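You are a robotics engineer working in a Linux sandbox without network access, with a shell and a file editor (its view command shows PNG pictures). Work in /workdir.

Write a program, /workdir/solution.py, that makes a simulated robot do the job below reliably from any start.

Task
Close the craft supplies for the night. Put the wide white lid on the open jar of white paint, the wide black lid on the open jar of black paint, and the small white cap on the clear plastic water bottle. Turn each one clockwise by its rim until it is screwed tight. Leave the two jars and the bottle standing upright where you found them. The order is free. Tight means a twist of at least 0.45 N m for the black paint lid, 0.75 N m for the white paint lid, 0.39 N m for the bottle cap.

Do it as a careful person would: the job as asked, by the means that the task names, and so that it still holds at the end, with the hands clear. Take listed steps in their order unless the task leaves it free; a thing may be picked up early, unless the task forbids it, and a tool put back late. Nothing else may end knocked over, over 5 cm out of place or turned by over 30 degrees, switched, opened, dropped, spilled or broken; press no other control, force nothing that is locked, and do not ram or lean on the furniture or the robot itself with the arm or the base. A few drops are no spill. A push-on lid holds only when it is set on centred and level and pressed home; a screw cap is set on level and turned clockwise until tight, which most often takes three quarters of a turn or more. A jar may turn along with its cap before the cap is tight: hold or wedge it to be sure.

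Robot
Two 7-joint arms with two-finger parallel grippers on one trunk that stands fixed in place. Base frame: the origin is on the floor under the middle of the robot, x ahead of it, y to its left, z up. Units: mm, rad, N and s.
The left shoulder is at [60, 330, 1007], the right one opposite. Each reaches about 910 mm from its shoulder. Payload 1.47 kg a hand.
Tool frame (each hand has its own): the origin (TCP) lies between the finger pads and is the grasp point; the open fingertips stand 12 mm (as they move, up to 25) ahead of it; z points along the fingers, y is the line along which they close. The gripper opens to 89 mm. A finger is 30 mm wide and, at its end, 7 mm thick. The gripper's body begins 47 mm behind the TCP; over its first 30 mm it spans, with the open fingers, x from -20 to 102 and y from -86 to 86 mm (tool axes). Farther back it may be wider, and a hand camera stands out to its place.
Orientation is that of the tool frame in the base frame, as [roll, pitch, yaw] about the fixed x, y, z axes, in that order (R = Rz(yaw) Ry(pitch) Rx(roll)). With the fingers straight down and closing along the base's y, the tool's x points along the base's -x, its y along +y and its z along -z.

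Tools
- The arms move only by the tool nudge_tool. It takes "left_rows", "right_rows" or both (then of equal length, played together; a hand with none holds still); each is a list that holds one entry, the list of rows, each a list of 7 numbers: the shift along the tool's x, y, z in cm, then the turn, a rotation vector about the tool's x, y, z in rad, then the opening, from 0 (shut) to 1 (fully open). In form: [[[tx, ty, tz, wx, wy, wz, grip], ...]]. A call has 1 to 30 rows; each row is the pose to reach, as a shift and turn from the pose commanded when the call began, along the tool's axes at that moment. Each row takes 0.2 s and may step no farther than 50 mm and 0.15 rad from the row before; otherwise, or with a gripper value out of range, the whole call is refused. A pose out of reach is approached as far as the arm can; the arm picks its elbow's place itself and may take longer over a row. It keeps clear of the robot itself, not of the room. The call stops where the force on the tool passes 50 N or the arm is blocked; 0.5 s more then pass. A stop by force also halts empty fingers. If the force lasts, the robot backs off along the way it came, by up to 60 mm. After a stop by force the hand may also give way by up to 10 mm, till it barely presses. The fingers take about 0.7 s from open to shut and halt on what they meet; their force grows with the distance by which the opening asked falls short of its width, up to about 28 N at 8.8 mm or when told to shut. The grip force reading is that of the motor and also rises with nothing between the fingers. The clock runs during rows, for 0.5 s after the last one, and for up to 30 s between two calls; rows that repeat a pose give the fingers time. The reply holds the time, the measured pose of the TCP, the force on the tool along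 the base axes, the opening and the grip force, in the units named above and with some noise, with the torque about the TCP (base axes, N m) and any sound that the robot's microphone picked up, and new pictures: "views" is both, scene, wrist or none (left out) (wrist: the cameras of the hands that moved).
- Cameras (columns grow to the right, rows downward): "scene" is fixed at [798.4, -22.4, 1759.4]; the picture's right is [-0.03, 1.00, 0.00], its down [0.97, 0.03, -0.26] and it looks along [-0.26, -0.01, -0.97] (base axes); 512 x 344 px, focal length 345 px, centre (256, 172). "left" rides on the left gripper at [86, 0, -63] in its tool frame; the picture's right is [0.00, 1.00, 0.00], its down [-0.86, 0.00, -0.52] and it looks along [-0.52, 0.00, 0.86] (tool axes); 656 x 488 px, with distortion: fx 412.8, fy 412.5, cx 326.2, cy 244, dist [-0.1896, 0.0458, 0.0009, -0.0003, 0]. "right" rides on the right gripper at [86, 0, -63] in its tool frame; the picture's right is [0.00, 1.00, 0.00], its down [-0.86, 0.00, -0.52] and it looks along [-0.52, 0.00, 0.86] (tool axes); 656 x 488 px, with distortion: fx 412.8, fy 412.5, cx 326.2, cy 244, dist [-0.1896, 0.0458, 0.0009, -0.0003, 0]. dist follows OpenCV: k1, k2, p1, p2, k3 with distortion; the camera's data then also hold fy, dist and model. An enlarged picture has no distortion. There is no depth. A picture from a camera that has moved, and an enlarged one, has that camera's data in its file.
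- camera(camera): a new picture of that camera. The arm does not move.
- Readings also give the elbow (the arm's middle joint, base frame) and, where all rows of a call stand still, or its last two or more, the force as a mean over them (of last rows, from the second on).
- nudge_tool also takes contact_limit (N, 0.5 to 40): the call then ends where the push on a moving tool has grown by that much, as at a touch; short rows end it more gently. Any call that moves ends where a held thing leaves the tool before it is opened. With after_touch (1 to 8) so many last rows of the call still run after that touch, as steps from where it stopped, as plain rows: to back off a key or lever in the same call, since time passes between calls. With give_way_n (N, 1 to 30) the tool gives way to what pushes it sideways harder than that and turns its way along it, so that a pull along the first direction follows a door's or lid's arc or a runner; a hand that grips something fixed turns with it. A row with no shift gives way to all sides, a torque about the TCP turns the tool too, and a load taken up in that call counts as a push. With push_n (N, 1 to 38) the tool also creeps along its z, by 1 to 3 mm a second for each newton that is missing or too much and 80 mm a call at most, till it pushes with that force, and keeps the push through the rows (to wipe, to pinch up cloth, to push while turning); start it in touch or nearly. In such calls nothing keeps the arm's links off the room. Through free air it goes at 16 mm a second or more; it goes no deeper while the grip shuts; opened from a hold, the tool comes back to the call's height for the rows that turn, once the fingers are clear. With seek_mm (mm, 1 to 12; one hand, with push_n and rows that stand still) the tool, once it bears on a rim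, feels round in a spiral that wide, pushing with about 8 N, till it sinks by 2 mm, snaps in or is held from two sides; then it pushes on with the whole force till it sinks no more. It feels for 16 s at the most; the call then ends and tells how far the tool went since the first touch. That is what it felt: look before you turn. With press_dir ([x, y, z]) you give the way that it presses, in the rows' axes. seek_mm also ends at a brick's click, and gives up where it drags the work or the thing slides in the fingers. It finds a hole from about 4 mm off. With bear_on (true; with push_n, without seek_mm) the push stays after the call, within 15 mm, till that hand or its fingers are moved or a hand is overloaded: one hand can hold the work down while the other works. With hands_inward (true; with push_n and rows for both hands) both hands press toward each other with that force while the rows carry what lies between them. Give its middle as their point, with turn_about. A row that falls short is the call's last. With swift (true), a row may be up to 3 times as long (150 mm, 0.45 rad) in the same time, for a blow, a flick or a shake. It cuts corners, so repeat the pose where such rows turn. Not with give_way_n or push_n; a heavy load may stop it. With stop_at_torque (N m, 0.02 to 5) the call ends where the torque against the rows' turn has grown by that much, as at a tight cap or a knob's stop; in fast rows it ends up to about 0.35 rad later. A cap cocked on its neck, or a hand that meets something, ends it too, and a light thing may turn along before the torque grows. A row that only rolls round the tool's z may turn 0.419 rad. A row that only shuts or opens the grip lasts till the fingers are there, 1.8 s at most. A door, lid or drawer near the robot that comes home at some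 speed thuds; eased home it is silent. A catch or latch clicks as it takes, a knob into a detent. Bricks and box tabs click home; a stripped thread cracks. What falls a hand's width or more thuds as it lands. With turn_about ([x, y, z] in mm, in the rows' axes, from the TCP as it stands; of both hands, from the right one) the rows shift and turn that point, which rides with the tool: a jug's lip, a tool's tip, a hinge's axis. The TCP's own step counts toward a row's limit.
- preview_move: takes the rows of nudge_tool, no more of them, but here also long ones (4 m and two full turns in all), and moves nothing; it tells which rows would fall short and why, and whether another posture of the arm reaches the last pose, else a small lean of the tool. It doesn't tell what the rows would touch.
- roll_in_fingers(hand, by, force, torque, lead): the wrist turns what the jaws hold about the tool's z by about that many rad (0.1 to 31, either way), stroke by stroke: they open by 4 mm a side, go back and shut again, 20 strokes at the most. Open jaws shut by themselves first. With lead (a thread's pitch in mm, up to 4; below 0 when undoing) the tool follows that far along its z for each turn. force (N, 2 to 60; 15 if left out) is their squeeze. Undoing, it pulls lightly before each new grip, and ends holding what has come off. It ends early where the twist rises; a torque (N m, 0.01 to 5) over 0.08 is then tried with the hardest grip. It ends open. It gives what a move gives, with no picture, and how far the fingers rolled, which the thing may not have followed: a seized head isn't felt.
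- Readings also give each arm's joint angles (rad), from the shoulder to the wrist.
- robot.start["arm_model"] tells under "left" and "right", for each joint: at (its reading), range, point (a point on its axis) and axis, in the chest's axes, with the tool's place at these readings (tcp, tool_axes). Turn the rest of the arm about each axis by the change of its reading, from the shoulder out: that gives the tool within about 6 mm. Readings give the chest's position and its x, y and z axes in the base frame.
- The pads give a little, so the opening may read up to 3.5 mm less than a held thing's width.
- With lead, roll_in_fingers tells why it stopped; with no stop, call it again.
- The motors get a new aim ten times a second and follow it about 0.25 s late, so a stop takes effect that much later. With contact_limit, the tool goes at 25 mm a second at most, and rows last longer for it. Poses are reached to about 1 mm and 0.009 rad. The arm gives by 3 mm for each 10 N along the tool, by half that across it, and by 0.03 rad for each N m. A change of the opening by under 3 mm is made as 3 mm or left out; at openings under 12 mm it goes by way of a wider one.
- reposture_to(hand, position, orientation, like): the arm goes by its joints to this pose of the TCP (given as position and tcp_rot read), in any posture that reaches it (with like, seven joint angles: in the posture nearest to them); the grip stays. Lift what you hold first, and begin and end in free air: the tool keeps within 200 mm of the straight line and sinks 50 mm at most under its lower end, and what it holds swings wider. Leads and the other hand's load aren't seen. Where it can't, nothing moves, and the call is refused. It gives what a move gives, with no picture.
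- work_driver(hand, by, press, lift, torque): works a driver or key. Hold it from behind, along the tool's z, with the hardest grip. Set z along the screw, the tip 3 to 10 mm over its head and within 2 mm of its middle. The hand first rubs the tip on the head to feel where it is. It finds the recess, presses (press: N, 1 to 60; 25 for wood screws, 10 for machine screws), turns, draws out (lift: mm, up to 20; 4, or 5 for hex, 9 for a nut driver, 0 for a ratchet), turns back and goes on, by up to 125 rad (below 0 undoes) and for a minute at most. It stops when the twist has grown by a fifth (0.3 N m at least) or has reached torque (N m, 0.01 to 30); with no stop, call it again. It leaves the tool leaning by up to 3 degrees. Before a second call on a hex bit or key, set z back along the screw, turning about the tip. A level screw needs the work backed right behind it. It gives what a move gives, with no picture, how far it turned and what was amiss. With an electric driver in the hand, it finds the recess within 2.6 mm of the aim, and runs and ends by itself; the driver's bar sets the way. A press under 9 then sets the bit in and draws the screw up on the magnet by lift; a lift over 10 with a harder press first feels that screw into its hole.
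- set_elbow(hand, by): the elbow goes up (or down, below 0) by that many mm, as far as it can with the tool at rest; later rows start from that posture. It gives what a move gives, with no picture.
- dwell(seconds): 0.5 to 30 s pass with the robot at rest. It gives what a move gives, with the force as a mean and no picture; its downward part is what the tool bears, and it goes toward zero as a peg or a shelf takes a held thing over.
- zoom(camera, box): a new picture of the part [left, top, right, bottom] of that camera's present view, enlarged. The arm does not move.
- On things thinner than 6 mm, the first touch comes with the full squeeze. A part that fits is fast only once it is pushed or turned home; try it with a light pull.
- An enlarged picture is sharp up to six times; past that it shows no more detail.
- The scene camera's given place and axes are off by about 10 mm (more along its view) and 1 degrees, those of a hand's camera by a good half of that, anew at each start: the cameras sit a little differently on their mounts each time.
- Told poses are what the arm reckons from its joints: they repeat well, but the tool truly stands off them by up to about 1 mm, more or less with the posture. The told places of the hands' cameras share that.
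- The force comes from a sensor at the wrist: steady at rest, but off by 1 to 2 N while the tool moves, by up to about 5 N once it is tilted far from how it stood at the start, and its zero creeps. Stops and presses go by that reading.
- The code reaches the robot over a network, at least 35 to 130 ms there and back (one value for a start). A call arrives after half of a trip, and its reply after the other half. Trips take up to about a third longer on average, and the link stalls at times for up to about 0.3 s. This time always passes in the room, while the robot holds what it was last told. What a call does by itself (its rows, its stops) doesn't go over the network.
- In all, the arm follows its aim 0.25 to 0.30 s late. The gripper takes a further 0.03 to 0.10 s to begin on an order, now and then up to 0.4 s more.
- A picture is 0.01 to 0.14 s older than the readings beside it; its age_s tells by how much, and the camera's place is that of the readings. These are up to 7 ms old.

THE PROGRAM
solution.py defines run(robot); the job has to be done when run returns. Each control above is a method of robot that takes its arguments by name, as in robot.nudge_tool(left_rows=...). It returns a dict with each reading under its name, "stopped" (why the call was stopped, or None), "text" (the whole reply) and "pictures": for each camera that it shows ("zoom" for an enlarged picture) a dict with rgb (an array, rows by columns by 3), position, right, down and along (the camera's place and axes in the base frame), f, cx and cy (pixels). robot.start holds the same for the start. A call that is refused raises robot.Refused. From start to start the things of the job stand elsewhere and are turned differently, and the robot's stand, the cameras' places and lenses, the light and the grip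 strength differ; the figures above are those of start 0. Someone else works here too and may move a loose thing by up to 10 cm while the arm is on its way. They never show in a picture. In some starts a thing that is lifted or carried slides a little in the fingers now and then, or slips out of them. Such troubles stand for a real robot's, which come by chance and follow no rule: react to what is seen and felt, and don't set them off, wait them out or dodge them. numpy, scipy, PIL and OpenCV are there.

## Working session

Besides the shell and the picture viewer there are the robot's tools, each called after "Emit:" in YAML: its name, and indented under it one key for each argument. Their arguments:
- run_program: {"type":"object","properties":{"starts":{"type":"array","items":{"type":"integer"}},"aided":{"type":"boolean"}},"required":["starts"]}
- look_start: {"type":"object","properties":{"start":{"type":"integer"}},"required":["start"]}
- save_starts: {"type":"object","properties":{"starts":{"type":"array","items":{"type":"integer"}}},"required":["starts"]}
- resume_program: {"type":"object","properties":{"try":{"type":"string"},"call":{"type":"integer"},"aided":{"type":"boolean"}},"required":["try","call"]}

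Start 0 reads:
time_s: 0.0
left_position: [373.6, 117.4, 1123.4]
left_tcp_rot: [-3.142, 0.0, 3.141]
left_ft_force: [0.0, 0.0, 0.0]
left_wrist_torque: [0.0, 0.0, 0.0]
left_width: 88.8
left_grip_force: 0.0
left_joint angles: [0.7, -0.319, -0.084, 1.915, -0.026, 1.545, -2.52]
left_elbow: [31.1, 361.0, 1302.0]
right_position: [342.5, -190.4, 1141.5]
right_tcp_rot: [3.141, 0.0, -3.141]
right_ft_force: [0.0, 0.0, 0.0]
right_wrist_torque: [0.0, 0.0, 0.0]
right_width: 88.8
right_grip_force: 0.0
right_joint angles: [1.14, -0.592, -0.44, 2.007, -0.241, 1.679, -2.4]
right_elbow: [28.0, -452.2, 1276.9]
chest position: [0.1, 0.0, 1006.9]
chest axes: [[1.0, -0.0002, 0.0], [0.0002, 1.0, 0.0], [0.0, 0.0, 1.0]]
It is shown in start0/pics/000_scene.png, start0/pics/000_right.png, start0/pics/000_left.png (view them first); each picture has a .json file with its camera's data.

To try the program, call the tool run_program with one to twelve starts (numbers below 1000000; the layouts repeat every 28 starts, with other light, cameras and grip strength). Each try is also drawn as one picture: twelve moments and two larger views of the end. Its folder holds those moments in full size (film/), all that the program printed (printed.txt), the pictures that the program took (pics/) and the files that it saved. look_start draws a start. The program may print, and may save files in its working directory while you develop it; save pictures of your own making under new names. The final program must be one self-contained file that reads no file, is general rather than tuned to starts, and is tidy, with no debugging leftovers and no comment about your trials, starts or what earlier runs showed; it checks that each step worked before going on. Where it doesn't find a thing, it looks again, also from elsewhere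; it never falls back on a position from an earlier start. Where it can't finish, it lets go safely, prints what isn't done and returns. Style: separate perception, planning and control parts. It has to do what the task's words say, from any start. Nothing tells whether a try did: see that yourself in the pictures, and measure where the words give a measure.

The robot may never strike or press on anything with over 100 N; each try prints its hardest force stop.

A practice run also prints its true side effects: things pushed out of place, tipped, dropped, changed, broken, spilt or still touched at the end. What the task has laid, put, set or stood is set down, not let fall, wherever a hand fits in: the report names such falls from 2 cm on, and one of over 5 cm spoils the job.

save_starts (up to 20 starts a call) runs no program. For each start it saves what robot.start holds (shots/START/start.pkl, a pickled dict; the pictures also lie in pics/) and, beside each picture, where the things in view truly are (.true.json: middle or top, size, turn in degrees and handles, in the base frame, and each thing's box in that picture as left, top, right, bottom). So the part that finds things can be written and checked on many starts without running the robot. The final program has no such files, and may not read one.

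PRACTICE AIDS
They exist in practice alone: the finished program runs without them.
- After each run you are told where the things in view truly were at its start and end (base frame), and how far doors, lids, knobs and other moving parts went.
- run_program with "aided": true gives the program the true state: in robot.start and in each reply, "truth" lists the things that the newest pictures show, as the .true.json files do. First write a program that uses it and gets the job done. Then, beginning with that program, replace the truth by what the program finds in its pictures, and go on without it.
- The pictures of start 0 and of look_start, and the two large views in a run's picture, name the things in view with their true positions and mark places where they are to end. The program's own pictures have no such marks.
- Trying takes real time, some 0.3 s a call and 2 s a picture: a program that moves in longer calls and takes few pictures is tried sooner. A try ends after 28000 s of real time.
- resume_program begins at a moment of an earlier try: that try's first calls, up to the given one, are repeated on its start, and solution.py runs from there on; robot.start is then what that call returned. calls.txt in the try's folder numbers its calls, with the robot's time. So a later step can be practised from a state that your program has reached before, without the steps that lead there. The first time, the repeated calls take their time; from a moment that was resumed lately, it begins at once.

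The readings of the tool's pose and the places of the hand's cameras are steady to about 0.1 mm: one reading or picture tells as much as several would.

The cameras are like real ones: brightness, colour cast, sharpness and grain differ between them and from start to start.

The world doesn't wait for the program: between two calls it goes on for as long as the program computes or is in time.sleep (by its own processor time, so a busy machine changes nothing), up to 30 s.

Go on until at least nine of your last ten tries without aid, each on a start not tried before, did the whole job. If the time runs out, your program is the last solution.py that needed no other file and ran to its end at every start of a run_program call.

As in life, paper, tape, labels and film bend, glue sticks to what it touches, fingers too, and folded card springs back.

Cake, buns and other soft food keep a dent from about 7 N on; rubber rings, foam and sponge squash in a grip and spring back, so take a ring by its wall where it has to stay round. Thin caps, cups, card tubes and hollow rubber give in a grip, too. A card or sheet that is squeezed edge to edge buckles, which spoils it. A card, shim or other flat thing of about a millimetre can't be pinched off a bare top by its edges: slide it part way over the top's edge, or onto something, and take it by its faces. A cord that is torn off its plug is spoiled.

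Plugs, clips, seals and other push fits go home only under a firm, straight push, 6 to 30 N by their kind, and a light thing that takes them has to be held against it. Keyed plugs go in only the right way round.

```bash
cd /workdir; ls -laR . | head -50; cat start0/pics/*.json; nproc; python3 -c "import cv2, scipy, numpy; print(cv2.__version__, scipy.__version__, numpy.__version__)"
```

```text
.:
total 16
drwxr-xr-x  4 agent agent 4096 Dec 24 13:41 .
drwxr-xr-x 22 root  root  4096 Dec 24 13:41 ..
drwxr-xr-x  2 agent agent 4096 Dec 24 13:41 pics
drwxr-xr-x  3 agent agent 4096 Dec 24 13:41 start0

./pics:
total 8
drwxr-xr-x 2 agent agent 4096 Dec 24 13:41 .
drwxr-xr-x 4 agent agent 4096 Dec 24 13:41 ..

./start0:
total 12
drwxr-xr-x 3 agent agent 4096 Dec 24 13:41 .
drwxr-xr-x 4 agent agent 4096 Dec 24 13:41 ..
drwxr-xr-x 2 agent agent 4096 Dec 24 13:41 pics

./start0/pics:
total 1120
drwxr-xr-x 2 agent agent   4096 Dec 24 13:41 .
drwxr-xr-x 3 agent agent   4096 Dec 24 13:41 ..
-rw-r--r-- 1 agent agent    273 Jan  1  1970 000_left.json
-rw-r--r-- 1 agent agent 432797 Jan  1  1970 000_left.png
-rw-r--r-- 1 agent agent    275 Jan  1  1970 000_right.json
-rw-r--r-- 1 agent agent 457833 Jan  1  1970 000_right.png
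-rw-r--r-- 1 agent agent    196 Jan  1  1970 000_scene.json
-rw-r--r-- 1 agent agent 232520 Jan  1  1970 000_scene.png
{"position": [287.4, 117.5, 1185.9], "right": [-0.0013, 1.0, -0.001], "down": [0.8555, 0.0016, 0.5177], "along": [0.5177, -0.0002, -0.8555], "f": 412.8, "cx": 326.2, "cy": 244.0, "fy": 412.5, "dist": [-0.1896, 0.0458, 0.0009, -0.0003, 0], "model": "radial", "age_s": 0.046}{"position": [256.9, -191.2, 1204.9], "right": [-0.0007, 1.0, -0.0013], "down": [0.8557, 0.0012, 0.5175], "along": [0.5175, -0.0008, -0.8557], "f": 412.8, "cx": 326.2, "cy": 244.0, "fy": 412.5, "dist": [-0.1896, 0.0458, 0.0009, -0.0003, 0], "model": "radial", "age_s": 0.038}{"position": [798.4, -22.4, 1759.4], "right": [-0.0274, 0.9996, 0.0], "down": [0.9651, 0.0264, -0.2606], "along": [-0.2605, -0.0071, -0.9654], "f": 344.8, "cx": 256.0, "cy": 172.0, "age_s": 0.116}2
4.12.0 1.16.1 2.3.5
```

View /workdir/start0/pics/000_scene.png

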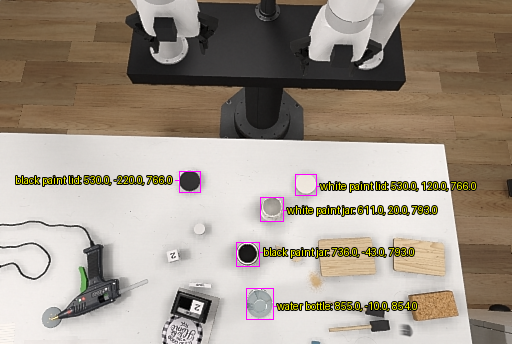

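View /workdir/start0/pics/000_right.png

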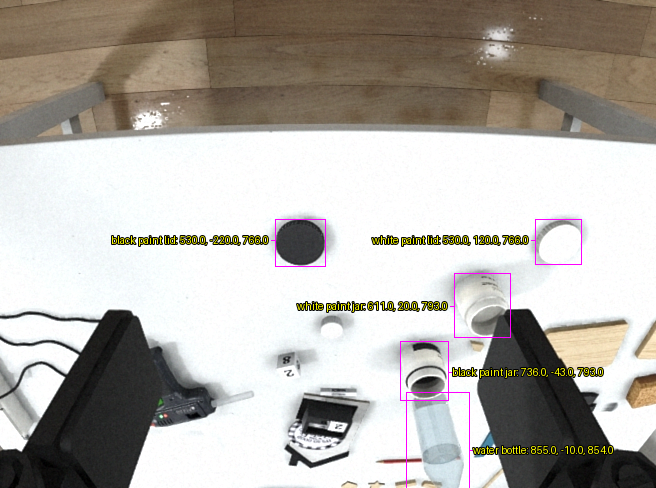

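View /workdir/start0/pics/000_left.png

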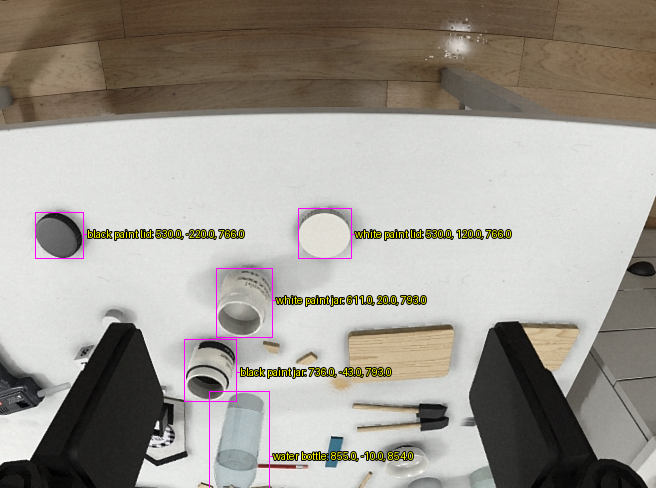

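Emit:
save_starts:
  starts: [0,1,2,3,4,5,6,7,8,9,10,11,12,13,14,15,16,17,18,19]

```text
shots/0: start.pkl, pics/000_scene.true.json, pics/000_right.true.json, pics/000_left.true.json
shots/1: start.pkl, pics/000_scene.true.json, pics/000_right.true.json, pics/000_left.true.json
shots/2: start.pkl, pics/000_scene.true.json, pics/000_right.true.json, pics/000_left.true.json
shots/3: start.pkl, pics/000_scene.true.json, pics/000_right.true.json, pics/000_left.true.json
shots/4: start.pkl, pics/000_scene.true.json, pics/000_right.true.json, pics/000_left.true.json
shots/5: start.pkl, pics/000_scene.true.json, pics/000_right.true.json, pics/000_left.true.json
shots/6: start.pkl, pics/000_scene.true.json, pics/000_right.true.json, pics/000_left.true.json
shots/7: start.pkl, pics/000_scene.true.json, pics/000_right.true.json, pics/000_left.true.json
shots/8: start.pkl, pics/000_scene.true.json, pics/000_right.true.json, pics/000_left.true.json
shots/9: start.pkl, pics/000_scene.true.json, pics/000_right.true.json, pics/000_left.true.json
shots/10: start.pkl, pics/000_scene.true.json, pics/000_right.true.json, pics/000_left.true.json
shots/11: start.pkl, pics/000_scene.true.json, pics/000_right.true.json, pics/000_left.true.json
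shots/12: start.pkl, pics/000_scene.true.json, pics/000_right.true.json, pics/000_left.true.json
shots/13: start.pkl, pics/000_scene.true.json, pics/000_right.true.json, pics/000_left.true.json
shots/14: start.pkl, pics/000_scene.true.json, pics/000_right.true.json, pics/000_left.true.json
shots/15: start.pkl, pics/000_scene.true.json, pics/000_right.true.json, pics/000_left.true.json
shots/16: start.pkl, pics/000_scene.true.json, pics/000_right.true.json, pics/000_left.true.json
shots/17: start.pkl, pics/000_scene.true.json, pics/000_right.true.json, pics/000_left.true.json
shots/18: start.pkl, pics/000_scene.true.json, pics/000_right.true.json, pics/000_left.true.json
shots/19: start.pkl, pics/000_scene.true.json, pics/000_right.true.json, pics/000_left.true.json
```

```bash
cd /workdir; ls -R shots/0; cat shots/0/pics/000_scene.true.json; echo; python3 -c "
import pickle, pprint
d=pickle.load(open('shots/0/start.pkl','rb'))
for k,v in d.items():
    if k=='pictures':
        for c,p in v.items(): print(c,{a:(b if a!='rgb' else b.shape) for a,b in p.items()})
    else: print(k); pprint.pprint(v, width=200)
"
```

```text
shots/0:
pics
start.pkl

shots/0/pics:
000_left.json
000_left.png
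000_left.true.json
000_right.json
000_right.png
000_right.true.json
000_scene.json
000_scene.png
000_scene.true.json
{"time_s": 0.0, "things": [{"name": "white paint jar", "centre": [611.0, 20.0, 793.0], "size": [62.0, 62.0, 66.0], "yaw": -133.0, "tilt": 0, "foot_top_z": [760.0, 826.0], "box": [260, 197, 283, 221]}, {"name": "black paint jar", "centre": [736.0, -43.0, 793.0], "size": [62.0, 62.0, 66.0], "yaw": -178.0, "tilt": 0, "foot_top_z": [760.0, 826.0], "box": [236, 242, 259, 266]}, {"name": "water bottle", "centre": [855.0, -10.0, 854.0], "size": [64.0, 64.0, 188.0], "yaw": -144.0, "tilt": 0, "foot_top_z": [760.0, 948.0], "box": [246, 288, 273, 319]}, {"name": "white paint lid", "centre": [530.0, 120.0, 766.0], "size": [61.0, 60.0, 13.0], "yaw": -90.0, "tilt": 0, "foot_top_z": [760.0, 773.0], "box": [295, 174, 316, 195]}, {"name": "black paint lid", "centre": [530.0, -220.0, 766.0], "size": [61.0, 60.0, 13.0], "yaw": -90.0, "tilt": 0, "foot_top_z": [760.0, 773.0], "box": [179, 171, 200, 192]}]}
stopped
None
text
('time_s: 0.0\n'
 'left_position: [373.6, 117.4, 1123.4]\n'
 'left_tcp_rot: [-3.142, 0.0, 3.141]\n'
 'left_ft_force: [0.0, 0.0, 0.0]\n'
 'left_wrist_torque: [0.0, 0.0, 0.0]\n'
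 'left_width: 88.8\n'
 'left_grip_force: 0.0\n'
 'left_joint angles: [0.7, -0.319, -0.084, 1.915, -0.026, 1.545, -2.52]\n'
 'left_elbow: [31.1, 361.0, 1302.0]\n'
 'right_position: [342.5, -190.4, 1141.5]\n'
 'right_tcp_rot: [3.141, 0.0, -3.141]\n'
 'right_ft_force: [0.0, 0.0, 0.0]\n'
 'right_wrist_torque: [0.0, 0.0, 0.0]\n'
 'right_width: 88.8\n'
 'right_grip_force: 0.0\n'
 'right_joint angles: [1.14, -0.592, -0.44, 2.007, -0.241, 1.679, -2.4]\n'
 'right_elbow: [28.0, -452.2, 1276.9]\n'
 'chest position: [0.1, 0.0, 1006.9]\n'
 'chest axes: [[1.0, -0.0002, 0.0], [0.0002, 1.0, 0.0], [0.0, 0.0, 1.0]]')
time_s
0.0
left_position
[373.6, 117.4, 1123.4]
left_tcp_rot
[-3.142, 0.0, 3.141]
left_ft_force
[0.0, 0.0, 0.0]
left_wrist_torque
[0.0, 0.0, 0.0]
left_width
88.8
left_grip_force
0.0
left_joint angles
[0.7, -0.319, -0.084, 1.915, -0.026, 1.545, -2.52]
left_elbow
[31.1, 361.0, 1302.0]
right_position
[342.5, -190.4, 1141.5]
right_tcp_rot
[3.141, 0.0, -3.141]
right_ft_force
[0.0, 0.0, 0.0]
right_wrist_torque
[0.0, 0.0, 0.0]
right_width
88.8
right_grip_force
0.0
right_joint angles
[1.14, -0.592, -0.44, 2.007, -0.241, 1.679, -2.4]
right_elbow
[28.0, -452.2, 1276.9]
chest position
[0.1, 0.0, 1006.9]
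chest axes
[[1.0, -0.0002, 0.0], [0.0002, 1.0, 0.0], [0.0, 0.0, 1.0]]
scene {'position': array([ 798.4,  -22.4, 1759.4]), 'right': array([-0.0274,  0.9996,  0.    ]), 'down': array([ 0.9651,  0.0264, -0.2606]), 'along': array([-0.2605, -0.0071, -0.9654]), 'f': 344.8, 'cx': 256.0, 'cy': 172.0, 'age_s': 0.116, 'rgb': (344, 512, 3)}
right {'position': array([ 256.9, -191.2, 1204.9]), 'right': array([-7.0e-04,  1.0e+00, -1.3e-03]), 'down': array([0.8557, 0.0012, 0.5175]), 'along': array([ 5.175e-01, -8.000e-04, -8.557e-01]), 'f': 412.8, 'cx': 326.2, 'cy': 244.0, 'fy': 412.5, 'dist': array([-0.1896,  0.0458,  0.0009, -0.0003,  0.    ]), 'model': 'radial', 'age_s': 0.038, 'rgb': (488, 656, 3)}
left {'position': array([ 287.4,  117.5, 1185.9]), 'right': array([-0.0013,  1.    , -0.001 ]), 'down': array([0.8555, 0.0016, 0.5177]), 'along': array([ 5.177e-01, -2.000e-04, -8.555e-01]), 'f': 412.8, 'cx': 326.2, 'cy': 244.0, 'fy': 412.5, 'dist': array([-0.1896,  0.0458,  0.0009, -0.0003,  0.    ]), 'model': 'radial', 'age_s': 0.046, 'rgb': (488, 656, 3)}
arm_model
{'left': {'at': [0.69953, -0.31922, -0.08325, 1.91463, -0.02601, 1.54531, -2.52078],
          'axis': [[0.0, 0.0, -1.0], [0.6439, 0.7651, 0.0], [0.2402, -0.2021, -0.9495], [0.5812, 0.8133, -0.0261], [-0.813, 0.5818, 0.0257], [0.5819, 0.8132, -0.0001], [0.0002, 0.0, 1.0]],
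          'point': [[60.0, 330.0, 0.0], [60.0, 330.0, 0.0], [-10.4, 389.2, 278.2], [30.5, 360.6, 294.6], [311.7, 161.8, 363.3], [311.7, 161.8, 363.3], [373.5, 117.6, 266.3]],
          'range': [[-3.05433, 3.05433], [-2.02458, 2.05949], [-3.05433, 3.05433], [-0.05236, 3.15905], [-3.05433, 3.05433], [-1.65806, 3.10669], [-3.05433, 3.05433]],
          'slides': [False, False, False, False, False, False, False],
          'tcp': [373.4, 117.6, 116.5],
          'tool_axes': [[-1.0, 0.0003, 0.0002], [0.0003, 1.0, 0.0], [-0.0002, 0.0, -1.0]]},
 'right': {'at': [1.14005, -0.59202, -0.44052, 2.00626, -0.24155, 1.67883, -2.40035],
           'axis': [[0.0, 0.0, 1.0], [-0.9087, 0.4175, 0.0], [-0.233, -0.5071, 0.8298], [-0.6742, 0.6992, 0.238], [0.7338, 0.6708, 0.1076], [-0.6748, 0.738, 0.0002], [-0.0003, -0.0001, -1.0]],
           'point': [[60.0, -330.0, 0.0], [60.0, -330.0, 0.0], [-8.3, -478.6, 243.1], [28.5, -452.1, 269.6], [286.4, -241.5, 381.3], [286.4, -241.5, 381.3], [342.4, -190.2, 284.3]],
           'range': [[-3.05433, 3.05433], [-2.02458, 2.05949], [-3.05433, 3.05433], [-0.05236, 3.15905], [-3.05433, 3.05433], [-1.65806, 3.10669], [-3.05433, 3.05433]],
           'slides': [False, False, False, False, False, False, False],
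           'tcp': [342.4, -190.2, 134.5],
           'tool_axes': [[-1.0, 0.0006, 0.0003], [0.0006, 1.0, -0.0001], [-0.0003, -0.0001, -1.0]]}}
```

Emit:
save_starts:
  starts: [20,21,22,23,24,25,26,27,28,29,30,31,32,33,34,35,36,37,38,39]

```text
shots/20: start.pkl, pics/000_scene.true.json, pics/000_right.true.json, pics/000_left.true.json
shots/21: start.pkl, pics/000_scene.true.json, pics/000_right.true.json, pics/000_left.true.json
shots/22: start.pkl, pics/000_scene.true.json, pics/000_right.true.json, pics/000_left.true.json
shots/23: start.pkl, pics/000_scene.true.json, pics/000_right.true.json, pics/000_left.true.json
shots/24: start.pkl, pics/000_scene.true.json, pics/000_right.true.json, pics/000_left.true.json
shots/25: start.pkl, pics/000_scene.true.json, pics/000_right.true.json, pics/000_left.true.json
shots/26: start.pkl, pics/000_scene.true.json, pics/000_right.true.json, pics/000_left.true.json
shots/27: start.pkl, pics/000_scene.true.json, pics/000_right.true.json, pics/000_left.true.json
shots/28: start.pkl, pics/000_scene.true.json, pics/000_right.true.json, pics/000_left.true.json
shots/29: start.pkl, pics/000_scene.true.json, pics/000_right.true.json, pics/000_left.true.json
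shots/30: start.pkl, pics/000_scene.true.json, pics/000_right.true.json, pics/000_left.true.json
shots/31: start.pkl, pics/000_scene.true.json, pics/000_right.true.json, pics/000_left.true.json
shots/32: start.pkl, pics/000_scene.true.json, pics/000_right.true.json, pics/000_left.true.json
shots/33: start.pkl, pics/000_scene.true.json, pics/000_right.true.json, pics/000_left.true.json
shots/34: start.pkl, pics/000_scene.true.json, pics/000_right.true.json, pics/000_left.true.json
shots/35: start.pkl, pics/000_scene.true.json, pics/000_right.true.json, pics/000_left.true.json
shots/36: start.pkl, pics/000_scene.true.json, pics/000_right.true.json, pics/000_left.true.json
shots/37: start.pkl, pics/000_scene.true.json, pics/000_right.true.json, pics/000_left.true.json
shots/38: start.pkl, pics/000_scene.true.json, pics/000_right.true.json, pics/000_left.true.json
shots/39: start.pkl, pics/000_scene.true.json, pics/000_right.true.json, pics/000_left.true.json
```

```bash
cd /workdir; cat > list.py <<'E'
import json,pickle,glob
for s in range(40):
    try: d=pickle.load(open(f'shots/{s}/start.pkl','rb'))
    except: continue
    th={}
    for c in ['scene','left','right']:
        for t in json.load(open(f'shots/{s}/pics/000_{c}.true.json'))['things']: th[t['name']]=t
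    print(s, d['left_position'], d['right_position'], d['chest position'], d['pictures']['scene']['position'], d['pictures']['scene']['f'])
    for n,t in th.items(): print('    ',n,t['centre'],t['size'],t['yaw'],t['tilt'],t['foot_top_z'])
E
python3 list.py
```

```text
0 [373.6, 117.4, 1123.4] [342.5, -190.4, 1141.5] [0.1, 0.0, 1006.9] [ 798.4  -22.4 1759.4] 344.8
     white paint jar [611.0, 20.0, 793.0] [62.0, 62.0, 66.0] -133.0 0 [760.0, 826.0]
     black paint jar [736.0, -43.0, 793.0] [62.0, 62.0, 66.0] -178.0 0 [760.0, 826.0]
     water bottle [855.0, -10.0, 854.0] [64.0, 64.0, 188.0] -144.0 0 [760.0, 948.0]
     white paint lid [530.0, 120.0, 766.0] [61.0, 60.0, 13.0] -90.0 0 [760.0, 773.0]
     black paint lid [530.0, -220.0, 766.0] [61.0, 60.0, 13.0] -90.0 0 [760.0, 773.0]
1 [369.5, 131.0, 1122.3] [324.1, -219.8, 1133.6] [0.1, 0.0, 1007.0] [ 813.    85.9 2117.5] 472.6
     white paint jar [576.0, -21.0, 793.0] [62.0, 62.0, 66.0] 138.0 0 [760.0, 826.0]
     black paint jar [491.0, -250.0, 793.0] [62.0, 62.0, 66.0] -34.0 0 [760.0, 826.0]
     water bottle [837.0, 32.0, 854.0] [64.0, 64.0, 188.0] 127.0 0 [760.0, 948.0]
     white paint lid [580.0, 170.0, 766.0] [61.0, 60.0, 13.0] -90.0 0 [760.0, 773.0]
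     black paint lid [580.0, -170.0, 766.0] [61.0, 60.0, 13.0] -90.0 0 [760.0, 773.0]
2 [350.9, 173.9, 1104.9] [374.6, -114.4, 1174.1] [-0.1, -0.0, 1007.1] [ 869.5  108.1 1734.3] 330.0
     white paint jar [697.0, 38.0, 793.0] [62.0, 62.0, 66.0] 67.0 0 [760.0, 826.0]
     black paint jar [535.0, 6.0, 793.0] [62.0, 62.0, 66.0] 180.0 0 [760.0, 826.0]
     water bottle [873.0, 121.0, 854.0] [64.0, 64.0, 188.0] 153.0 0 [760.0, 948.0]
     white paint lid [530.0, 220.0, 766.0] [61.0, 60.0, 13.0] -90.0 0 [760.0, 773.0]
     black paint lid [530.0, -120.0, 766.0] [61.0, 60.0, 13.0] -90.0 0 [760.0, 773.0]
3 [379.3, 98.5, 1165.5] [359.7, -154.5, 1170.9] [0.1, -0.1, 1006.8] [ 707.5  -28.4 1744.8] 455.8
     white paint jar [498.0, -23.0, 793.0] [62.0, 62.0, 66.0] 171.0 0 [760.0, 826.0]
     black paint jar [564.0, -205.0, 793.0] [62.0, 62.0, 66.0] -12.0 0 [760.0, 826.0]
     water bottle [683.0, -3.0, 854.0] [64.0, 64.0, 188.0] 141.0 0 [760.0, 948.0]
     black paint lid [480.0, -120.0, 766.0] [61.0, 60.0, 13.0] -90.0 0 [760.0, 773.0]
     white paint lid [480.0, 220.0, 766.0] [61.0, 60.0, 13.0] -90.0 0 [760.0, 773.0]
4 [351.0, 174.1, 1111.6] [338.6, -196.1, 1187.5] [-0.1, 0.1, 1007.0] [ 631.8   26.8 1791.7] 356.2
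     white paint jar [802.0, -47.0, 793.0] [62.0, 62.0, 66.0] 80.0 0 [760.0, 826.0]
     black paint jar [467.0, -47.0, 793.0] [62.0, 62.0, 66.0] 76.0 0 [760.0, 826.0]
     water bottle [565.0, -20.0, 854.0] [64.0, 64.0, 188.0] 124.0 0 [760.0, 948.0]
     white paint lid [580.0, 220.0, 766.0] [61.0, 60.0, 13.0] -90.0 0 [760.0, 773.0]
5 [374.9, 112.7, 1089.6] [343.0, -188.6, 1118.5] [-0.0, 0.1, 1006.8] [ 687.6 -206.4 1734. ] 352.7
     white paint jar [421.0, 39.0, 793.0] [62.0, 62.0, 66.0] 85.0 0 [760.0, 826.0]
     black paint jar [549.0, -49.0, 793.0] [62.0, 62.0, 66.0] 144.0 0 [760.0, 826.0]
     water bottle [674.0, -223.0, 854.0] [64.0, 64.0, 188.0] -69.0 0 [760.0, 948.0]
     white paint lid [530.0, 170.0, 766.0] [61.0, 60.0, 13.0] -90.0 0 [760.0, 773.0]
     black paint lid [530.0, -170.0, 766.0] [61.0, 60.0, 13.0] -90.0 0 [760.0, 773.0]
6 [379.9, 94.7, 1132.4] [399.6, -285.2, 1181.7] [0.1, 0.1, 1007.1] [ 751.2 -146.4 1719.4] 357.1
     white paint jar [751.0, -37.0, 793.0] [62.0, 62.0, 66.0] 3.0 0 [760.0, 826.0]
     black paint jar [394.0, -278.0, 793.0] [62.0, 62.0, 66.0] -38.0 0 [760.0, 826.0]
     water bottle [549.0, -95.0, 854.0] [64.0, 64.0, 188.0] -44.0 0 [760.0, 948.0]
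     white paint lid [480.0, 120.0, 766.0] [61.0, 60.0, 13.0] -90.0 0 [760.0, 773.0]
     black paint lid [480.0, -220.0, 766.0] [61.0, 60.0, 13.0] -90.0 0 [760.0, 773.0]
7 [407.7, 219.5, 1079.6] [365.4, -140.1, 1179.7] [0.1, -0.1, 1006.9] [ 566.8   66.1 2087.5] 472.6
     white paint jar [454.0, 22.0, 793.0] [62.0, 62.0, 66.0] -46.0 0 [760.0, 826.0]
     black paint jar [420.0, -134.0, 793.0] [62.0, 62.0, 66.0] 96.0 0 [760.0, 826.0]
     water bottle [619.0, 135.0, 854.0] [64.0, 64.0, 188.0] -31.0 0 [760.0, 948.0]
     white paint lid [530.0, 220.0, 766.0] [61.0, 60.0, 13.0] -90.0 0 [760.0, 773.0]
     black paint lid [530.0, -120.0, 766.0] [61.0, 60.0, 13.0] -90.0 0 [760.0, 773.0]
     wood offcut [719.0, 141.0, 764.0] [24.0, 14.0, 8.0] -105.0 0 [760.0, 768.0]
8 [380.4, 90.8, 1157.5] [351.0, -174.5, 1117.5] [0.0, -0.0, 1007.0] [ 894.9   32.4 2095.1] 472.6
     white paint jar [425.0, -3.0, 793.0] [62.0, 62.0, 66.0] 98.0 0 [760.0, 826.0]
     black paint jar [541.0, -257.0, 793.0] [62.0, 62.0, 66.0] 23.0 0 [760.0, 826.0]
     water bottle [841.0, 14.0, 854.0] [64.0, 64.0, 188.0] -143.0 0 [760.0, 948.0]
     black paint lid [530.0, -170.0, 766.0] [61.0, 60.0, 13.0] -90.0 0 [760.0, 773.0]
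     white paint lid [530.0, 170.0, 766.0] [61.0, 60.0, 13.0] -90.0 0 [760.0, 773.0]
9 [333.1, 204.4, 1137.0] [378.7, -100.1, 1115.0] [-0.0, -0.2, 1006.9] [ 878.6   -4.1 1740.3] 337.0
     white paint jar [494.0, 275.0, 793.0] [62.0, 62.0, 66.0] 177.0 0 [760.0, 826.0]
     black paint jar [609.0, 43.0, 793.0] [62.0, 62.0, 66.0] 163.0 0 [760.0, 826.0]
     water bottle [859.0, 74.0, 854.0] [64.0, 64.0, 188.0] 54.0 0 [760.0, 948.0]
     black paint lid [530.0, -170.0, 766.0] [61.0, 60.0, 13.0] -90.0 0 [760.0, 773.0]
     white paint lid [530.0, 170.0, 766.0] [61.0, 60.0, 13.0] -90.0 0 [760.0, 773.0]
10 [356.7, 161.7, 1141.7] [370.6, -126.1, 1149.0] [0.1, 0.0, 1006.9] [ 665.6  100.9 2132.3] 472.6
     white paint jar [366.0, 203.0, 793.0] [62.0, 62.0, 66.0] -77.0 0 [760.0, 826.0]
     black paint jar [451.0, -105.0, 793.0] [62.0, 62.0, 66.0] -96.0 0 [760.0, 826.0]
     water bottle [729.0, 14.0, 854.0] [64.0, 64.0, 188.0] 174.0 0 [760.0, 948.0]
     white paint lid [380.0, 120.0, 766.0] [61.0, 60.0, 13.0] -90.0 0 [760.0, 773.0]
     black paint lid [380.0, -220.0, 766.0] [61.0, 60.0, 13.0] -90.0 0 [760.0, 773.0]
     bottle cap [520.0, -180.0, 768.0] [32.0, 32.0, 16.0] -90.0 0 [760.0, 776.0]
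     blank plaque [585.0, 230.0, 766.0] [150.0, 100.0, 12.0] -86.0 0 [760.0, 772.0]
     wood offcut [569.0, 41.0, 764.0] [24.0, 14.0, 8.0] -105.0 0 [760.0, 768.0]
11 [404.9, 225.6, 1125.7] [366.1, -138.6, 1146.3] [-0.0, -0.1, 1007.0] [ 476.5   86.8 2116.8] 472.6
     white paint jar [492.0, 306.0, 793.0] [62.0, 62.0, 66.0] 172.0 0 [760.0, 826.0]
     black paint jar [395.0, -63.0, 793.0] [62.0, 62.0, 66.0] -5.0 0 [760.0, 826.0]
     water bottle [436.0, 18.0, 854.0] [64.0, 64.0, 188.0] -180.0 0 [760.0, 948.0]
     white paint lid [480.0, 220.0, 766.0] [61.0, 60.0, 13.0] -90.0 0 [760.0, 773.0]
     black paint lid [480.0, -120.0, 766.0] [61.0, 60.0, 13.0] -90.0 0 [760.0, 773.0]
12 [363.1, 146.7, 1165.2] [370.2, -128.1, 1135.0] [-0.1, 0.2, 1007.0] [ 776.7   74.5 1771.9] 340.0
     white paint jar [392.0, 53.0, 793.0] [62.0, 62.0, 66.0] -57.0 0 [760.0, 826.0]
     black paint jar [464.0, -73.0, 793.0] [62.0, 62.0, 66.0] -104.0 0 [760.0, 826.0]
     water bottle [820.0, 96.0, 854.0] [64.0, 64.0, 188.0] 89.0 0 [760.0, 948.0]
     black paint lid [480.0, -170.0, 766.0] [61.0, 60.0, 13.0] -90.0 0 [760.0, 773.0]
     white paint lid [480.0, 170.0, 766.0] [61.0, 60.0, 13.0] -90.0 0 [760.0, 773.0]
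     bottle cap [620.0, -130.0, 768.0] [32.0, 32.0, 16.0] -90.0 0 [760.0, 776.0]
13 [345.7, 184.0, 1165.7] [383.3, -80.6, 1185.9] [-0.0, 0.2, 1007.0] [ 510.4  -54.1 1812.2] 412.0
     white paint jar [721.0, 30.0, 793.0] [62.0, 62.0, 66.0] 22.0 0 [760.0, 826.0]
     black paint jar [387.0, 137.0, 793.0] [62.0, 62.0, 66.0] -66.0 0 [760.0, 826.0]
     water bottle [810.0, 155.0, 854.0] [64.0, 64.0, 188.0] -60.0 0 [760.0, 948.0]
     white paint lid [480.0, 220.0, 766.0] [61.0, 60.0, 13.0] -90.0 0 [760.0, 773.0]
     black paint lid [480.0, -120.0, 766.0] [61.0, 60.0, 13.0] -90.0 0 [760.0, 773.0]
14 [329.1, 212.1, 1181.7] [377.7, -103.5, 1097.0] [0.0, -0.1, 1006.9] [5.9380e+02 1.0000e-01 1.7417e+03] 383.9
     white paint jar [393.0, 235.0, 793.0] [62.0, 62.0, 66.0] -154.0 0 [760.0, 826.0]
     black paint jar [457.0, 7.0, 793.0] [62.0, 62.0, 66.0] -60.0 0 [760.0, 826.0]
     water bottle [576.0, 34.0, 854.0] [64.0, 64.0, 188.0] 120.0 0 [760.0, 948.0]
     black paint lid [480.0, -170.0, 766.0] [61.0, 60.0, 13.0] -90.0 0 [760.0, 773.0]
     bottle cap [620.0, -130.0, 768.0] [32.0, 32.0, 16.0] -90.0 0 [760.0, 776.0]
     white paint lid [480.0, 170.0, 766.0] [61.0, 60.0, 13.0] -90.0 0 [760.0, 773.0]
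15 [363.8, 145.5, 1160.1] [351.1, -173.0, 1128.5] [0.1, -0.1, 1007.1] [ 629.6  -74.7 1703.8] 377.3
     white paint jar [411.0, -63.0, 793.0] [62.0, 62.0, 66.0] 27.0 0 [760.0, 826.0]
     black paint jar [414.0, 40.0, 793.0] [62.0, 62.0, 66.0] 78.0 0 [760.0, 826.0]
     water bottle [647.0, -21.0, 854.0] [64.0, 64.0, 188.0] 84.0 0 [760.0, 948.0]
     black paint lid [480.0, -220.0, 766.0] [61.0, 60.0, 13.0] -90.0 0 [760.0, 773.0]
     white paint lid [480.0, 120.0, 766.0] [61.0, 60.0, 13.0] -90.0 0 [760.0, 773.0]
     bottle cap [620.0, -180.0, 768.0] [32.0, 32.0, 16.0] -90.0 0 [760.0, 776.0]
16 [359.8, 595.5, 1121.5] [365.5, -140.2, 1175.9] [0.0, 0.2, 1007.0] [ 915.4  -71.4 2181.8] 442.7
     white paint jar [628.0, 208.0, 793.0] [62.0, 62.0, 66.0] -92.0 0 [760.0, 826.0]
     black paint jar [584.0, -132.0, 793.0] [62.0, 62.0, 66.0] 163.0 0 [760.0, 826.0]
     water bottle [828.0, -7.0, 854.0] [64.0, 64.0, 188.0] -173.0 0 [760.0, 948.0]
     black paint lid [530.0, -220.0, 766.0] [61.0, 60.0, 13.0] -90.0 0 [760.0, 773.0]
17 [375.1, 111.0, 1081.4] [350.1, -175.1, 1110.4] [-0.1, -0.0, 1006.9] [ 520.4  -55.2 1736.6] 355.5
     white paint jar [605.0, 35.0, 793.0] [62.0, 62.0, 66.0] -81.0 0 [760.0, 826.0]
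     black paint jar [474.0, -31.0, 793.0] [62.0, 62.0, 66.0] -122.0 0 [760.0, 826.0]
     water bottle [576.0, -65.0, 854.0] [64.0, 64.0, 188.0] -162.0 0 [760.0, 948.0]
     white paint lid [530.0, 120.0, 766.0] [61.0, 60.0, 13.0] -90.0 0 [760.0, 773.0]
     black paint lid [530.0, -220.0, 766.0] [61.0, 60.0, 13.0] -90.0 0 [760.0, 773.0]
18 [360.3, 153.3, 1165.7] [389.9, -249.2, 1103.2] [-0.1, 0.1, 1007.0] [ 587.   -62.7 1773.9] 434.8
     white paint jar [476.0, 193.0, 793.0] [62.0, 62.0, 66.0] -141.0 0 [760.0, 826.0]
     black paint jar [508.0, -269.0, 793.0] [62.0, 62.0, 66.0] 97.0 0 [760.0, 826.0]
     water bottle [602.0, -81.0, 854.0] [64.0, 64.0, 188.0] -180.0 0 [760.0, 948.0]
     black paint lid [580.0, -170.0, 766.0] [61.0, 60.0, 13.0] -90.0 0 [760.0, 773.0]
19 [377.4, 104.1, 1095.6] [350.7, -173.2, 1175.2] [0.2, 0.0, 1006.9] [ 631.7  -75.9 1737. ] 448.6
     white paint jar [570.0, 248.0, 793.0] [62.0, 62.0, 66.0] 67.0 0 [760.0, 826.0]
     black paint jar [389.0, -215.0, 793.0] [62.0, 62.0, 66.0] -154.0 0 [760.0, 826.0]
     water bottle [610.0, -83.0, 854.0] [64.0, 64.0, 188.0] -171.0 0 [760.0, 948.0]
     white paint lid [480.0, 120.0, 766.0] [61.0, 60.0, 13.0] -90.0 0 [760.0, 773.0]
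     black paint lid [480.0, -220.0, 766.0] [61.0, 60.0, 13.0] -90.0 0 [760.0, 773.0]
     wood offcut [669.0, 41.0, 764.0] [24.0, 14.0, 8.0] -105.0 0 [760.0, 768.0]
20 [412.8, 210.2, 1152.8] [370.5, -126.0, 1166.6] [0.2, 0.2, 1007.0] [ 688.4   -9.  1704.3] 418.4
     white paint jar [441.0, 86.0, 793.0] [62.0, 62.0, 66.0] 22.0 0 [760.0, 826.0]
     black paint jar [448.0, -147.0, 793.0] [62.0, 62.0, 66.0] 6.0 0 [760.0, 826.0]
     water bottle [654.0, 60.0, 854.0] [64.0, 64.0, 188.0] 113.0 0 [760.0, 948.0]
     white paint lid [530.0, 170.0, 766.0] [61.0, 60.0, 13.0] -90.0 0 [760.0, 773.0]
     black paint lid [530.0, -170.0, 766.0] [61.0, 60.0, 13.0] -90.0 0 [760.0, 773.0]
21 [377.3, 104.5, 1132.2] [357.8, -158.3, 1089.7] [-0.1, -0.0, 1007.2] [ 536.4  -79.3 1805.3] 455.9
     white paint jar [318.0, 70.0, 793.0] [62.0, 62.0, 66.0] 14.0 0 [760.0, 826.0]
     black paint jar [395.0, -240.0, 793.0] [62.0, 62.0, 66.0] 26.0 0 [760.0, 826.0]
     water bottle [733.0, 46.0, 854.0] [64.0, 64.0, 188.0] -170.0 0 [760.0, 948.0]
     black paint lid [380.0, -120.0, 766.0] [61.0, 60.0, 13.0] -90.0 0 [760.0, 773.0]
     bottle cap [520.0, -80.0, 768.0] [32.0, 32.0, 16.0] -90.0 0 [760.0, 776.0]
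     white paint lid [380.0, 220.0, 766.0] [61.0, 60.0, 13.0] -90.0 0 [760.0, 773.0]
     high digit cube [595.0, -145.0, 774.0] [28.0, 28.0, 28.0] -73.0 0 [760.0, 788.0]
     wood offcut [595.0, 193.0, 764.0] [30.0, 14.0, 8.0] -50.0 0 [760.0, 768.0]
22 [417.2, 200.5, 1082.9] [373.0, -120.5, 1128.8] [0.2, -0.0, 1007.1] [ 714.9  -28.8 1721.5] 371.7
     white paint jar [658.0, 165.0, 793.0] [62.0, 62.0, 66.0] 176.0 0 [760.0, 826.0]
     black paint jar [621.0, -9.0, 793.0] [62.0, 62.0, 66.0] 33.0 0 [760.0, 826.0]
     water bottle [737.0, -76.0, 854.0] [64.0, 64.0, 188.0] 86.0 0 [760.0, 948.0]
     white paint lid [530.0, 220.0, 766.0] [61.0, 60.0, 13.0] -90.0 0 [760.0, 773.0]
     black paint lid [530.0, -120.0, 766.0] [61.0, 60.0, 13.0] -90.0 0 [760.0, 773.0]
     wood offcut [719.0, 141.0, 764.0] [24.0, 14.0, 8.0] -105.0 0 [760.0, 768.0]
23 [360.3, 154.3, 1186.6] [367.3, -135.1, 1156.4] [-0.0, -0.0, 1007.0] [ 641.1  -48.3 2104.7] 472.6
     white paint jar [592.0, 280.0, 793.0] [62.0, 62.0, 66.0] -104.0 0 [760.0, 826.0]
     black paint jar [797.0, 31.0, 793.0] [62.0, 62.0, 66.0] 100.0 0 [760.0, 826.0]
     water bottle [737.0, -103.0, 854.0] [64.0, 64.0, 188.0] -180.0 0 [760.0, 948.0]
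     black paint lid [530.0, -170.0, 766.0] [61.0, 60.0, 13.0] -90.0 0 [760.0, 773.0]
24 [379.3, 95.6, 1133.4] [362.6, -148.0, 1150.6] [-0.1, -0.0, 1007.0] [ 754.2   67.1 2070.8] 472.6
     white paint jar [664.0, -3.0, 793.0] [62.0, 62.0, 66.0] -160.0 0 [760.0, 826.0]
     black paint jar [559.0, -77.0, 793.0] [62.0, 62.0, 66.0] -89.0 0 [760.0, 826.0]
     water bottle [798.0, -37.0, 854.0] [64.0, 64.0, 188.0] -169.0 0 [760.0, 948.0]
     white paint lid [580.0, 170.0, 766.0] [61.0, 60.0, 13.0] -90.0 0 [760.0, 773.0]
     black paint lid [580.0, -170.0, 766.0] [61.0, 60.0, 13.0] -90.0 0 [760.0, 773.0]
25 [403.6, 227.3, 1104.0] [358.1, -158.6, 1112.1] [-0.0, -0.1, 1007.0] [ 565.9   28.2 2071.1] 472.6
     white paint jar [408.0, 47.0, 793.0] [62.0, 62.0, 66.0] 110.0 0 [760.0, 826.0]
     black paint jar [387.0, -40.0, 793.0] [62.0, 62.0, 66.0] 87.0 0 [760.0, 826.0]
     water bottle [607.0, 85.0, 854.0] [64.0, 64.0, 188.0] 170.0 0 [760.0, 948.0]
     white paint lid [480.0, 220.0, 766.0] [61.0, 60.0, 13.0] -90.0 0 [760.0, 773.0]
     black paint lid [480.0, -120.0, 766.0] [61.0, 60.0, 13.0] -90.0 0 [760.0, 773.0]
     bottle cap [620.0, -80.0, 768.0] [32.0, 32.0, 16.0] -90.0 0 [760.0, 776.0]
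     wood offcut [695.0, 193.0, 764.0] [30.0, 14.0, 8.0] -50.0 0 [760.0, 768.0]
26 [363.0, 146.9, 1133.3] [357.3, -160.9, 1135.8] [-0.3, 0.0, 1006.9] [ 651.8  147.2 1748.9] 472.6
     white paint jar [404.0, 12.0, 793.0] [62.0, 62.0, 66.0] 156.0 0 [760.0, 826.0]
     black paint jar [589.0, -225.0, 793.0] [62.0, 62.0, 66.0] -99.0 0 [760.0, 826.0]
     water bottle [608.0, 84.0, 854.0] [64.0, 64.0, 188.0] 84.0 0 [760.0, 948.0]
     black paint lid [480.0, -120.0, 766.0] [61.0, 60.0, 13.0] -90.0 0 [760.0, 773.0]
     white paint lid [480.0, 220.0, 766.0] [61.0, 60.0, 13.0] -90.0 0 [760.0, 773.0]
27 [313.0, 234.3, 1148.2] [377.5, -104.9, 1160.2] [0.1, -0.0, 1007.0] [ 775.9  156.5 1761.7] 325.2
     white paint jar [548.0, 279.0, 793.0] [62.0, 62.0, 66.0] 140.0 0 [760.0, 826.0]
     black paint jar [549.0, 50.0, 793.0] [62.0, 62.0, 66.0] 31.0 0 [760.0, 826.0]
     water bottle [863.0, 159.0, 854.0] [64.0, 64.0, 188.0] -19.0 0 [760.0, 948.0]
     black paint lid [530.0, -170.0, 766.0] [61.0, 60.0, 13.0] -90.0 0 [760.0, 773.0]
     white paint lid [530.0, 170.0, 766.0] [61.0, 60.0, 13.0] -90.0 0 [760.0, 773.0]
28 [371.9, 121.9, 1121.4] [349.5, -176.0, 1127.6] [-0.2, -0.1, 1007.2] [ 894.1   86.9 2088.6] 472.6
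     white paint jar [611.0, 20.0, 793.0] [62.0, 62.0, 66.0] -133.0 0 [760.0, 826.0]
     black paint jar [736.0, -43.0, 793.0] [62.0, 62.0, 66.0] -178.0 0 [760.0, 826.0]
     water bottle [855.0, -10.0, 854.0] [64.0, 64.0, 188.0] -144.0 0 [760.0, 948.0]
     white paint lid [530.0, 120.0, 766.0] [61.0, 60.0, 13.0] -90.0 0 [760.0, 773.0]
     black paint lid [530.0, -220.0, 766.0] [61.0, 60.0, 13.0] -90.0 0 [760.0, 773.0]
29 [364.7, 142.6, 1152.8] [353.3, -169.6, 1123.6] [0.2, 0.0, 1007.0] [ 764.4   54.  2130.6] 472.6
     white paint jar [576.0, -21.0, 793.0] [62.0, 62.0, 66.0] 138.0 0 [760.0, 826.0]
     black paint jar [491.0, -250.0, 793.0] [62.0, 62.0, 66.0] -34.0 0 [760.0, 826.0]
     water bottle [837.0, 32.0, 854.0] [64.0, 64.0, 188.0] 127.0 0 [760.0, 948.0]
     black paint lid [580.0, -170.0, 766.0] [61.0, 60.0, 13.0] -90.0 0 [760.0, 773.0]
     white paint lid [580.0, 170.0, 766.0] [61.0, 60.0, 13.0] -90.0 0 [760.0, 773.0]
30 [363.4, 145.1, 1181.7] [356.8, -161.8, 1118.5] [0.1, 0.1, 1006.9] [ 857.6  128.8 1744.4] 329.4
     white paint jar [697.0, 38.0, 793.0] [62.0, 62.0, 66.0] 67.0 0 [760.0, 826.0]
     black paint jar [535.0, 6.0, 793.0] [62.0, 62.0, 66.0] 180.0 0 [760.0, 826.0]
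     water bottle [873.0, 121.0, 854.0] [64.0, 64.0, 188.0] 153.0 0 [760.0, 948.0]
     black paint lid [530.0, -120.0, 766.0] [61.0, 60.0, 13.0] -90.0 0 [760.0, 773.0]
31 [365.2, 141.3, 1151.2] [347.4, -179.7, 1137.0] [0.1, -0.1, 1006.9] [ 722.7  -49.1 1738.2] 458.1
     white paint jar [498.0, -23.0, 793.0] [62.0, 62.0, 66.0] 171.0 0 [760.0, 826.0]
     black paint jar [564.0, -205.0, 793.0] [62.0, 62.0, 66.0] -12.0 0 [760.0, 826.0]
     water bottle [683.0, -3.0, 854.0] [64.0, 64.0, 188.0] 141.0 0 [760.0, 948.0]
     black paint lid [480.0, -120.0, 766.0] [61.0, 60.0, 13.0] -90.0 0 [760.0, 773.0]
     white paint lid [480.0, 220.0, 766.0] [61.0, 60.0, 13.0] -90.0 0 [760.0, 773.0]
32 [363.3, 146.1, 1111.3] [433.8, -248.8, 1112.8] [-0.2, 0.1, 1007.2] [ 501.2  -69.1 1789.6] 472.6
     white paint jar [802.0, -47.0, 793.0] [62.0, 62.0, 66.0] 80.0 0 [760.0, 826.0]
     black paint jar [467.0, -47.0, 793.0] [62.0, 62.0, 66.0] 76.0 0 [760.0, 826.0]
     water bottle [565.0, -20.0, 854.0] [64.0, 64.0, 188.0] 124.0 0 [760.0, 948.0]
     black paint lid [580.0, -120.0, 766.0] [61.0, 60.0, 13.0] -90.0 0 [760.0, 773.0]
     white paint lid [580.0, 220.0, 766.0] [61.0, 60.0, 13.0] -90.0 0 [760.0, 773.0]
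33 [379.2, 96.7, 1166.7] [334.0, -204.4, 1168.1] [-0.0, 0.1, 1006.9] [ 620.4 -197.  2116.7] 472.6
     white paint jar [421.0, 39.0, 793.0] [62.0, 62.0, 66.0] 85.0 0 [760.0, 826.0]
     black paint jar [549.0, -49.0, 793.0] [62.0, 62.0, 66.0] 144.0 0 [760.0, 826.0]
     water bottle [674.0, -223.0, 854.0] [64.0, 64.0, 188.0] -69.0 0 [760.0, 948.0]
     white paint lid [530.0, 170.0, 766.0] [61.0, 60.0, 13.0] -90.0 0 [760.0, 773.0]
     black paint lid [530.0, -170.0, 766.0] [61.0, 60.0, 13.0] -90.0 0 [760.0, 773.0]
34 [379.6, 95.3, 1095.5] [417.2, -260.7, 1149.2] [0.1, 0.2, 1007.0] [ 407.8  216.2 1733.5] 410.9
     white paint jar [751.0, -37.0, 793.0] [62.0, 62.0, 66.0] 3.0 0 [760.0, 826.0]
     black paint jar [394.0, -278.0, 793.0] [62.0, 62.0, 66.0] -38.0 0 [760.0, 826.0]
     water bottle [549.0, -95.0, 854.0] [64.0, 64.0, 188.0] -44.0 0 [760.0, 948.0]
     white paint lid [480.0, 120.0, 766.0] [61.0, 60.0, 13.0] -90.0 0 [760.0, 773.0]
     black paint lid [480.0, -220.0, 766.0] [61.0, 60.0, 13.0] -90.0 0 [760.0, 773.0]
     bottle cap [620.0, -180.0, 768.0] [32.0, 32.0, 16.0] -90.0 0 [760.0, 776.0]
     wood offcut [669.0, 41.0, 764.0] [24.0, 14.0, 8.0] -105.0 0 [760.0, 768.0]
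35 [411.5, 213.9, 1149.1] [361.6, -149.7, 1185.0] [0.2, -0.0, 1007.0] [ 548.9   92.6 2088.5] 472.6
     white paint jar [454.0, 22.0, 793.0] [62.0, 62.0, 66.0] -46.0 0 [760.0, 826.0]
     black paint jar [420.0, -134.0, 793.0] [62.0, 62.0, 66.0] 96.0 0 [760.0, 826.0]
     water bottle [619.0, 135.0, 854.0] [64.0, 64.0, 188.0] -31.0 0 [760.0, 948.0]
     white paint lid [530.0, 220.0, 766.0] [61.0, 60.0, 13.0] -90.0 0 [760.0, 773.0]
     black paint lid [530.0, -120.0, 766.0] [61.0, 60.0, 13.0] -90.0 0 [760.0, 773.0]
36 [363.4, 146.4, 1096.1] [350.6, -176.4, 1142.6] [-0.2, 0.0, 1007.1] [ 827.9  -13.9 1749.5] 333.6
     white paint jar [425.0, -3.0, 793.0] [62.0, 62.0, 66.0] 98.0 0 [760.0, 826.0]
     black paint jar [541.0, -257.0, 793.0] [62.0, 62.0, 66.0] 23.0 0 [760.0, 826.0]
     water bottle [841.0, 14.0, 854.0] [64.0, 64.0, 188.0] -143.0 0 [760.0, 948.0]
     white paint lid [530.0, 170.0, 766.0] [61.0, 60.0, 13.0] -90.0 0 [760.0, 773.0]
     black paint lid [530.0, -170.0, 766.0] [61.0, 60.0, 13.0] -90.0 0 [760.0, 773.0]
37 [354.0, 167.8, 1113.6] [370.2, -127.7, 1081.7] [0.0, 0.2, 1006.8] [ 807.4    7.5 2126.3] 472.6
     white paint jar [494.0, 275.0, 793.0] [62.0, 62.0, 66.0] 177.0 0 [760.0, 826.0]
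     black paint jar [609.0, 43.0, 793.0] [62.0, 62.0, 66.0] 163.0 0 [760.0, 826.0]
     water bottle [859.0, 74.0, 854.0] [64.0, 64.0, 188.0] 54.0 0 [760.0, 948.0]
     black paint lid [530.0, -170.0, 766.0] [61.0, 60.0, 13.0] -90.0 0 [760.0, 773.0]
     white paint lid [530.0, 170.0, 766.0] [61.0, 60.0, 13.0] -90.0 0 [760.0, 773.0]
     bottle cap [670.0, -130.0, 768.0] [32.0, 32.0, 16.0] -90.0 0 [760.0, 776.0]
38 [368.1, 132.5, 1086.9] [367.1, -136.7, 1087.2] [0.1, -0.1, 1007.0] [ 759.4   75.5 2111.4] 472.6
     white paint jar [366.0, 203.0, 793.0] [62.0, 62.0, 66.0] -77.0 0 [760.0, 826.0]
     black paint jar [451.0, -105.0, 793.0] [62.0, 62.0, 66.0] -96.0 0 [760.0, 826.0]
     water bottle [729.0, 14.0, 854.0] [64.0, 64.0, 188.0] 174.0 0 [760.0, 948.0]
     white paint lid [380.0, 120.0, 766.0] [61.0, 60.0, 13.0] -90.0 0 [760.0, 773.0]
     black paint lid [380.0, -220.0, 766.0] [61.0, 60.0, 13.0] -90.0 0 [760.0, 773.0]
     bottle cap [520.0, -180.0, 768.0] [32.0, 32.0, 16.0] -90.0 0 [760.0, 776.0]
     wood offcut [595.0, 93.0, 764.0] [30.0, 14.0, 8.0] -50.0 0 [760.0, 768.0]
     blank plaque [585.0, 230.0, 766.0] [150.0, 100.0, 12.0] -86.0 0 [760.0, 772.0]
     high digit cube [595.0, -245.0, 774.0] [28.0, 28.0, 28.0] -73.0 0 [760.0, 788.0]
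     month bar [669.0, -168.0, 765.0] [60.0, 10.0, 10.0] 87.0 0 [760.0, 769.0]
39 [356.5, 162.4, 1095.8] [365.2, -139.9, 1134.8] [-0.0, 0.1, 1007.0] [ 450.2  100.  1758.3] 404.9
     white paint jar [492.0, 306.0, 793.0] [62.0, 62.0, 66.0] 172.0 0 [760.0, 826.0]
     black paint jar [395.0, -63.0, 793.0] [62.0, 62.0, 66.0] -5.0 0 [760.0, 826.0]
     water bottle [436.0, 18.0, 854.0] [64.0, 64.0, 188.0] -180.0 0 [760.0, 948.0]
     white paint lid [480.0, 220.0, 766.0] [61.0, 60.0, 13.0] -90.0 0 [760.0, 773.0]
     black paint lid [480.0, -120.0, 766.0] [61.0, 60.0, 13.0] -90.0 0 [760.0, 773.0]
     bottle cap [620.0, -80.0, 768.0] [32.0, 32.0, 16.0] -90.0 0 [760.0, 776.0]
```

```bash
cd /workdir; mkdir -p tmp; cat > mont.py <<'E'
import sys, cv2, numpy as np
def mont(files, cols, out, scale=1.0, labels=None):
    ims=[cv2.imread(f) if isinstance(f,str) else f for f in files]
    h=max(i.shape[0] for i in ims); w=max(i.shape[1] for i in ims)
    rows=(len(ims)+cols-1)//cols
    M=np.zeros((rows*h,cols*w,3),np.uint8)
    for k,i in enumerate(ims):
        i=i.copy()
        if labels: cv2.putText(i,str(labels[k]),(5,20),0,0.6,(0,0,255),2)
        M[(k//cols)*h:(k//cols)*h+i.shape[0],(k%cols)*w:(k%cols)*w+i.shape[1]]=i
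    if scale!=1: M=cv2.resize(M,None,fx=scale,fy=scale,interpolation=cv2.INTER_AREA if scale<1 else cv2.INTER_CUBIC)
    cv2.imwrite(out,M)
if __name__=='__main__':
    mont(sys.argv[3:],int(sys.argv[2]),sys.argv[1],labels=[f.split('/')[-1][:-4] for f in sys.argv[3:]])
E
python3 -c "
from mont import mont
mont([f'shots/{s}/pics/000_scene.png' for s in range(12)],3,'tmp/m1.png',labels=list(range(12)))
mont([f'shots/{s}/pics/000_scene.png' for s in range(12,28)],4,'tmp/m2.png',labels=list(range(12,28)))
"
```

```text
(no output)
```

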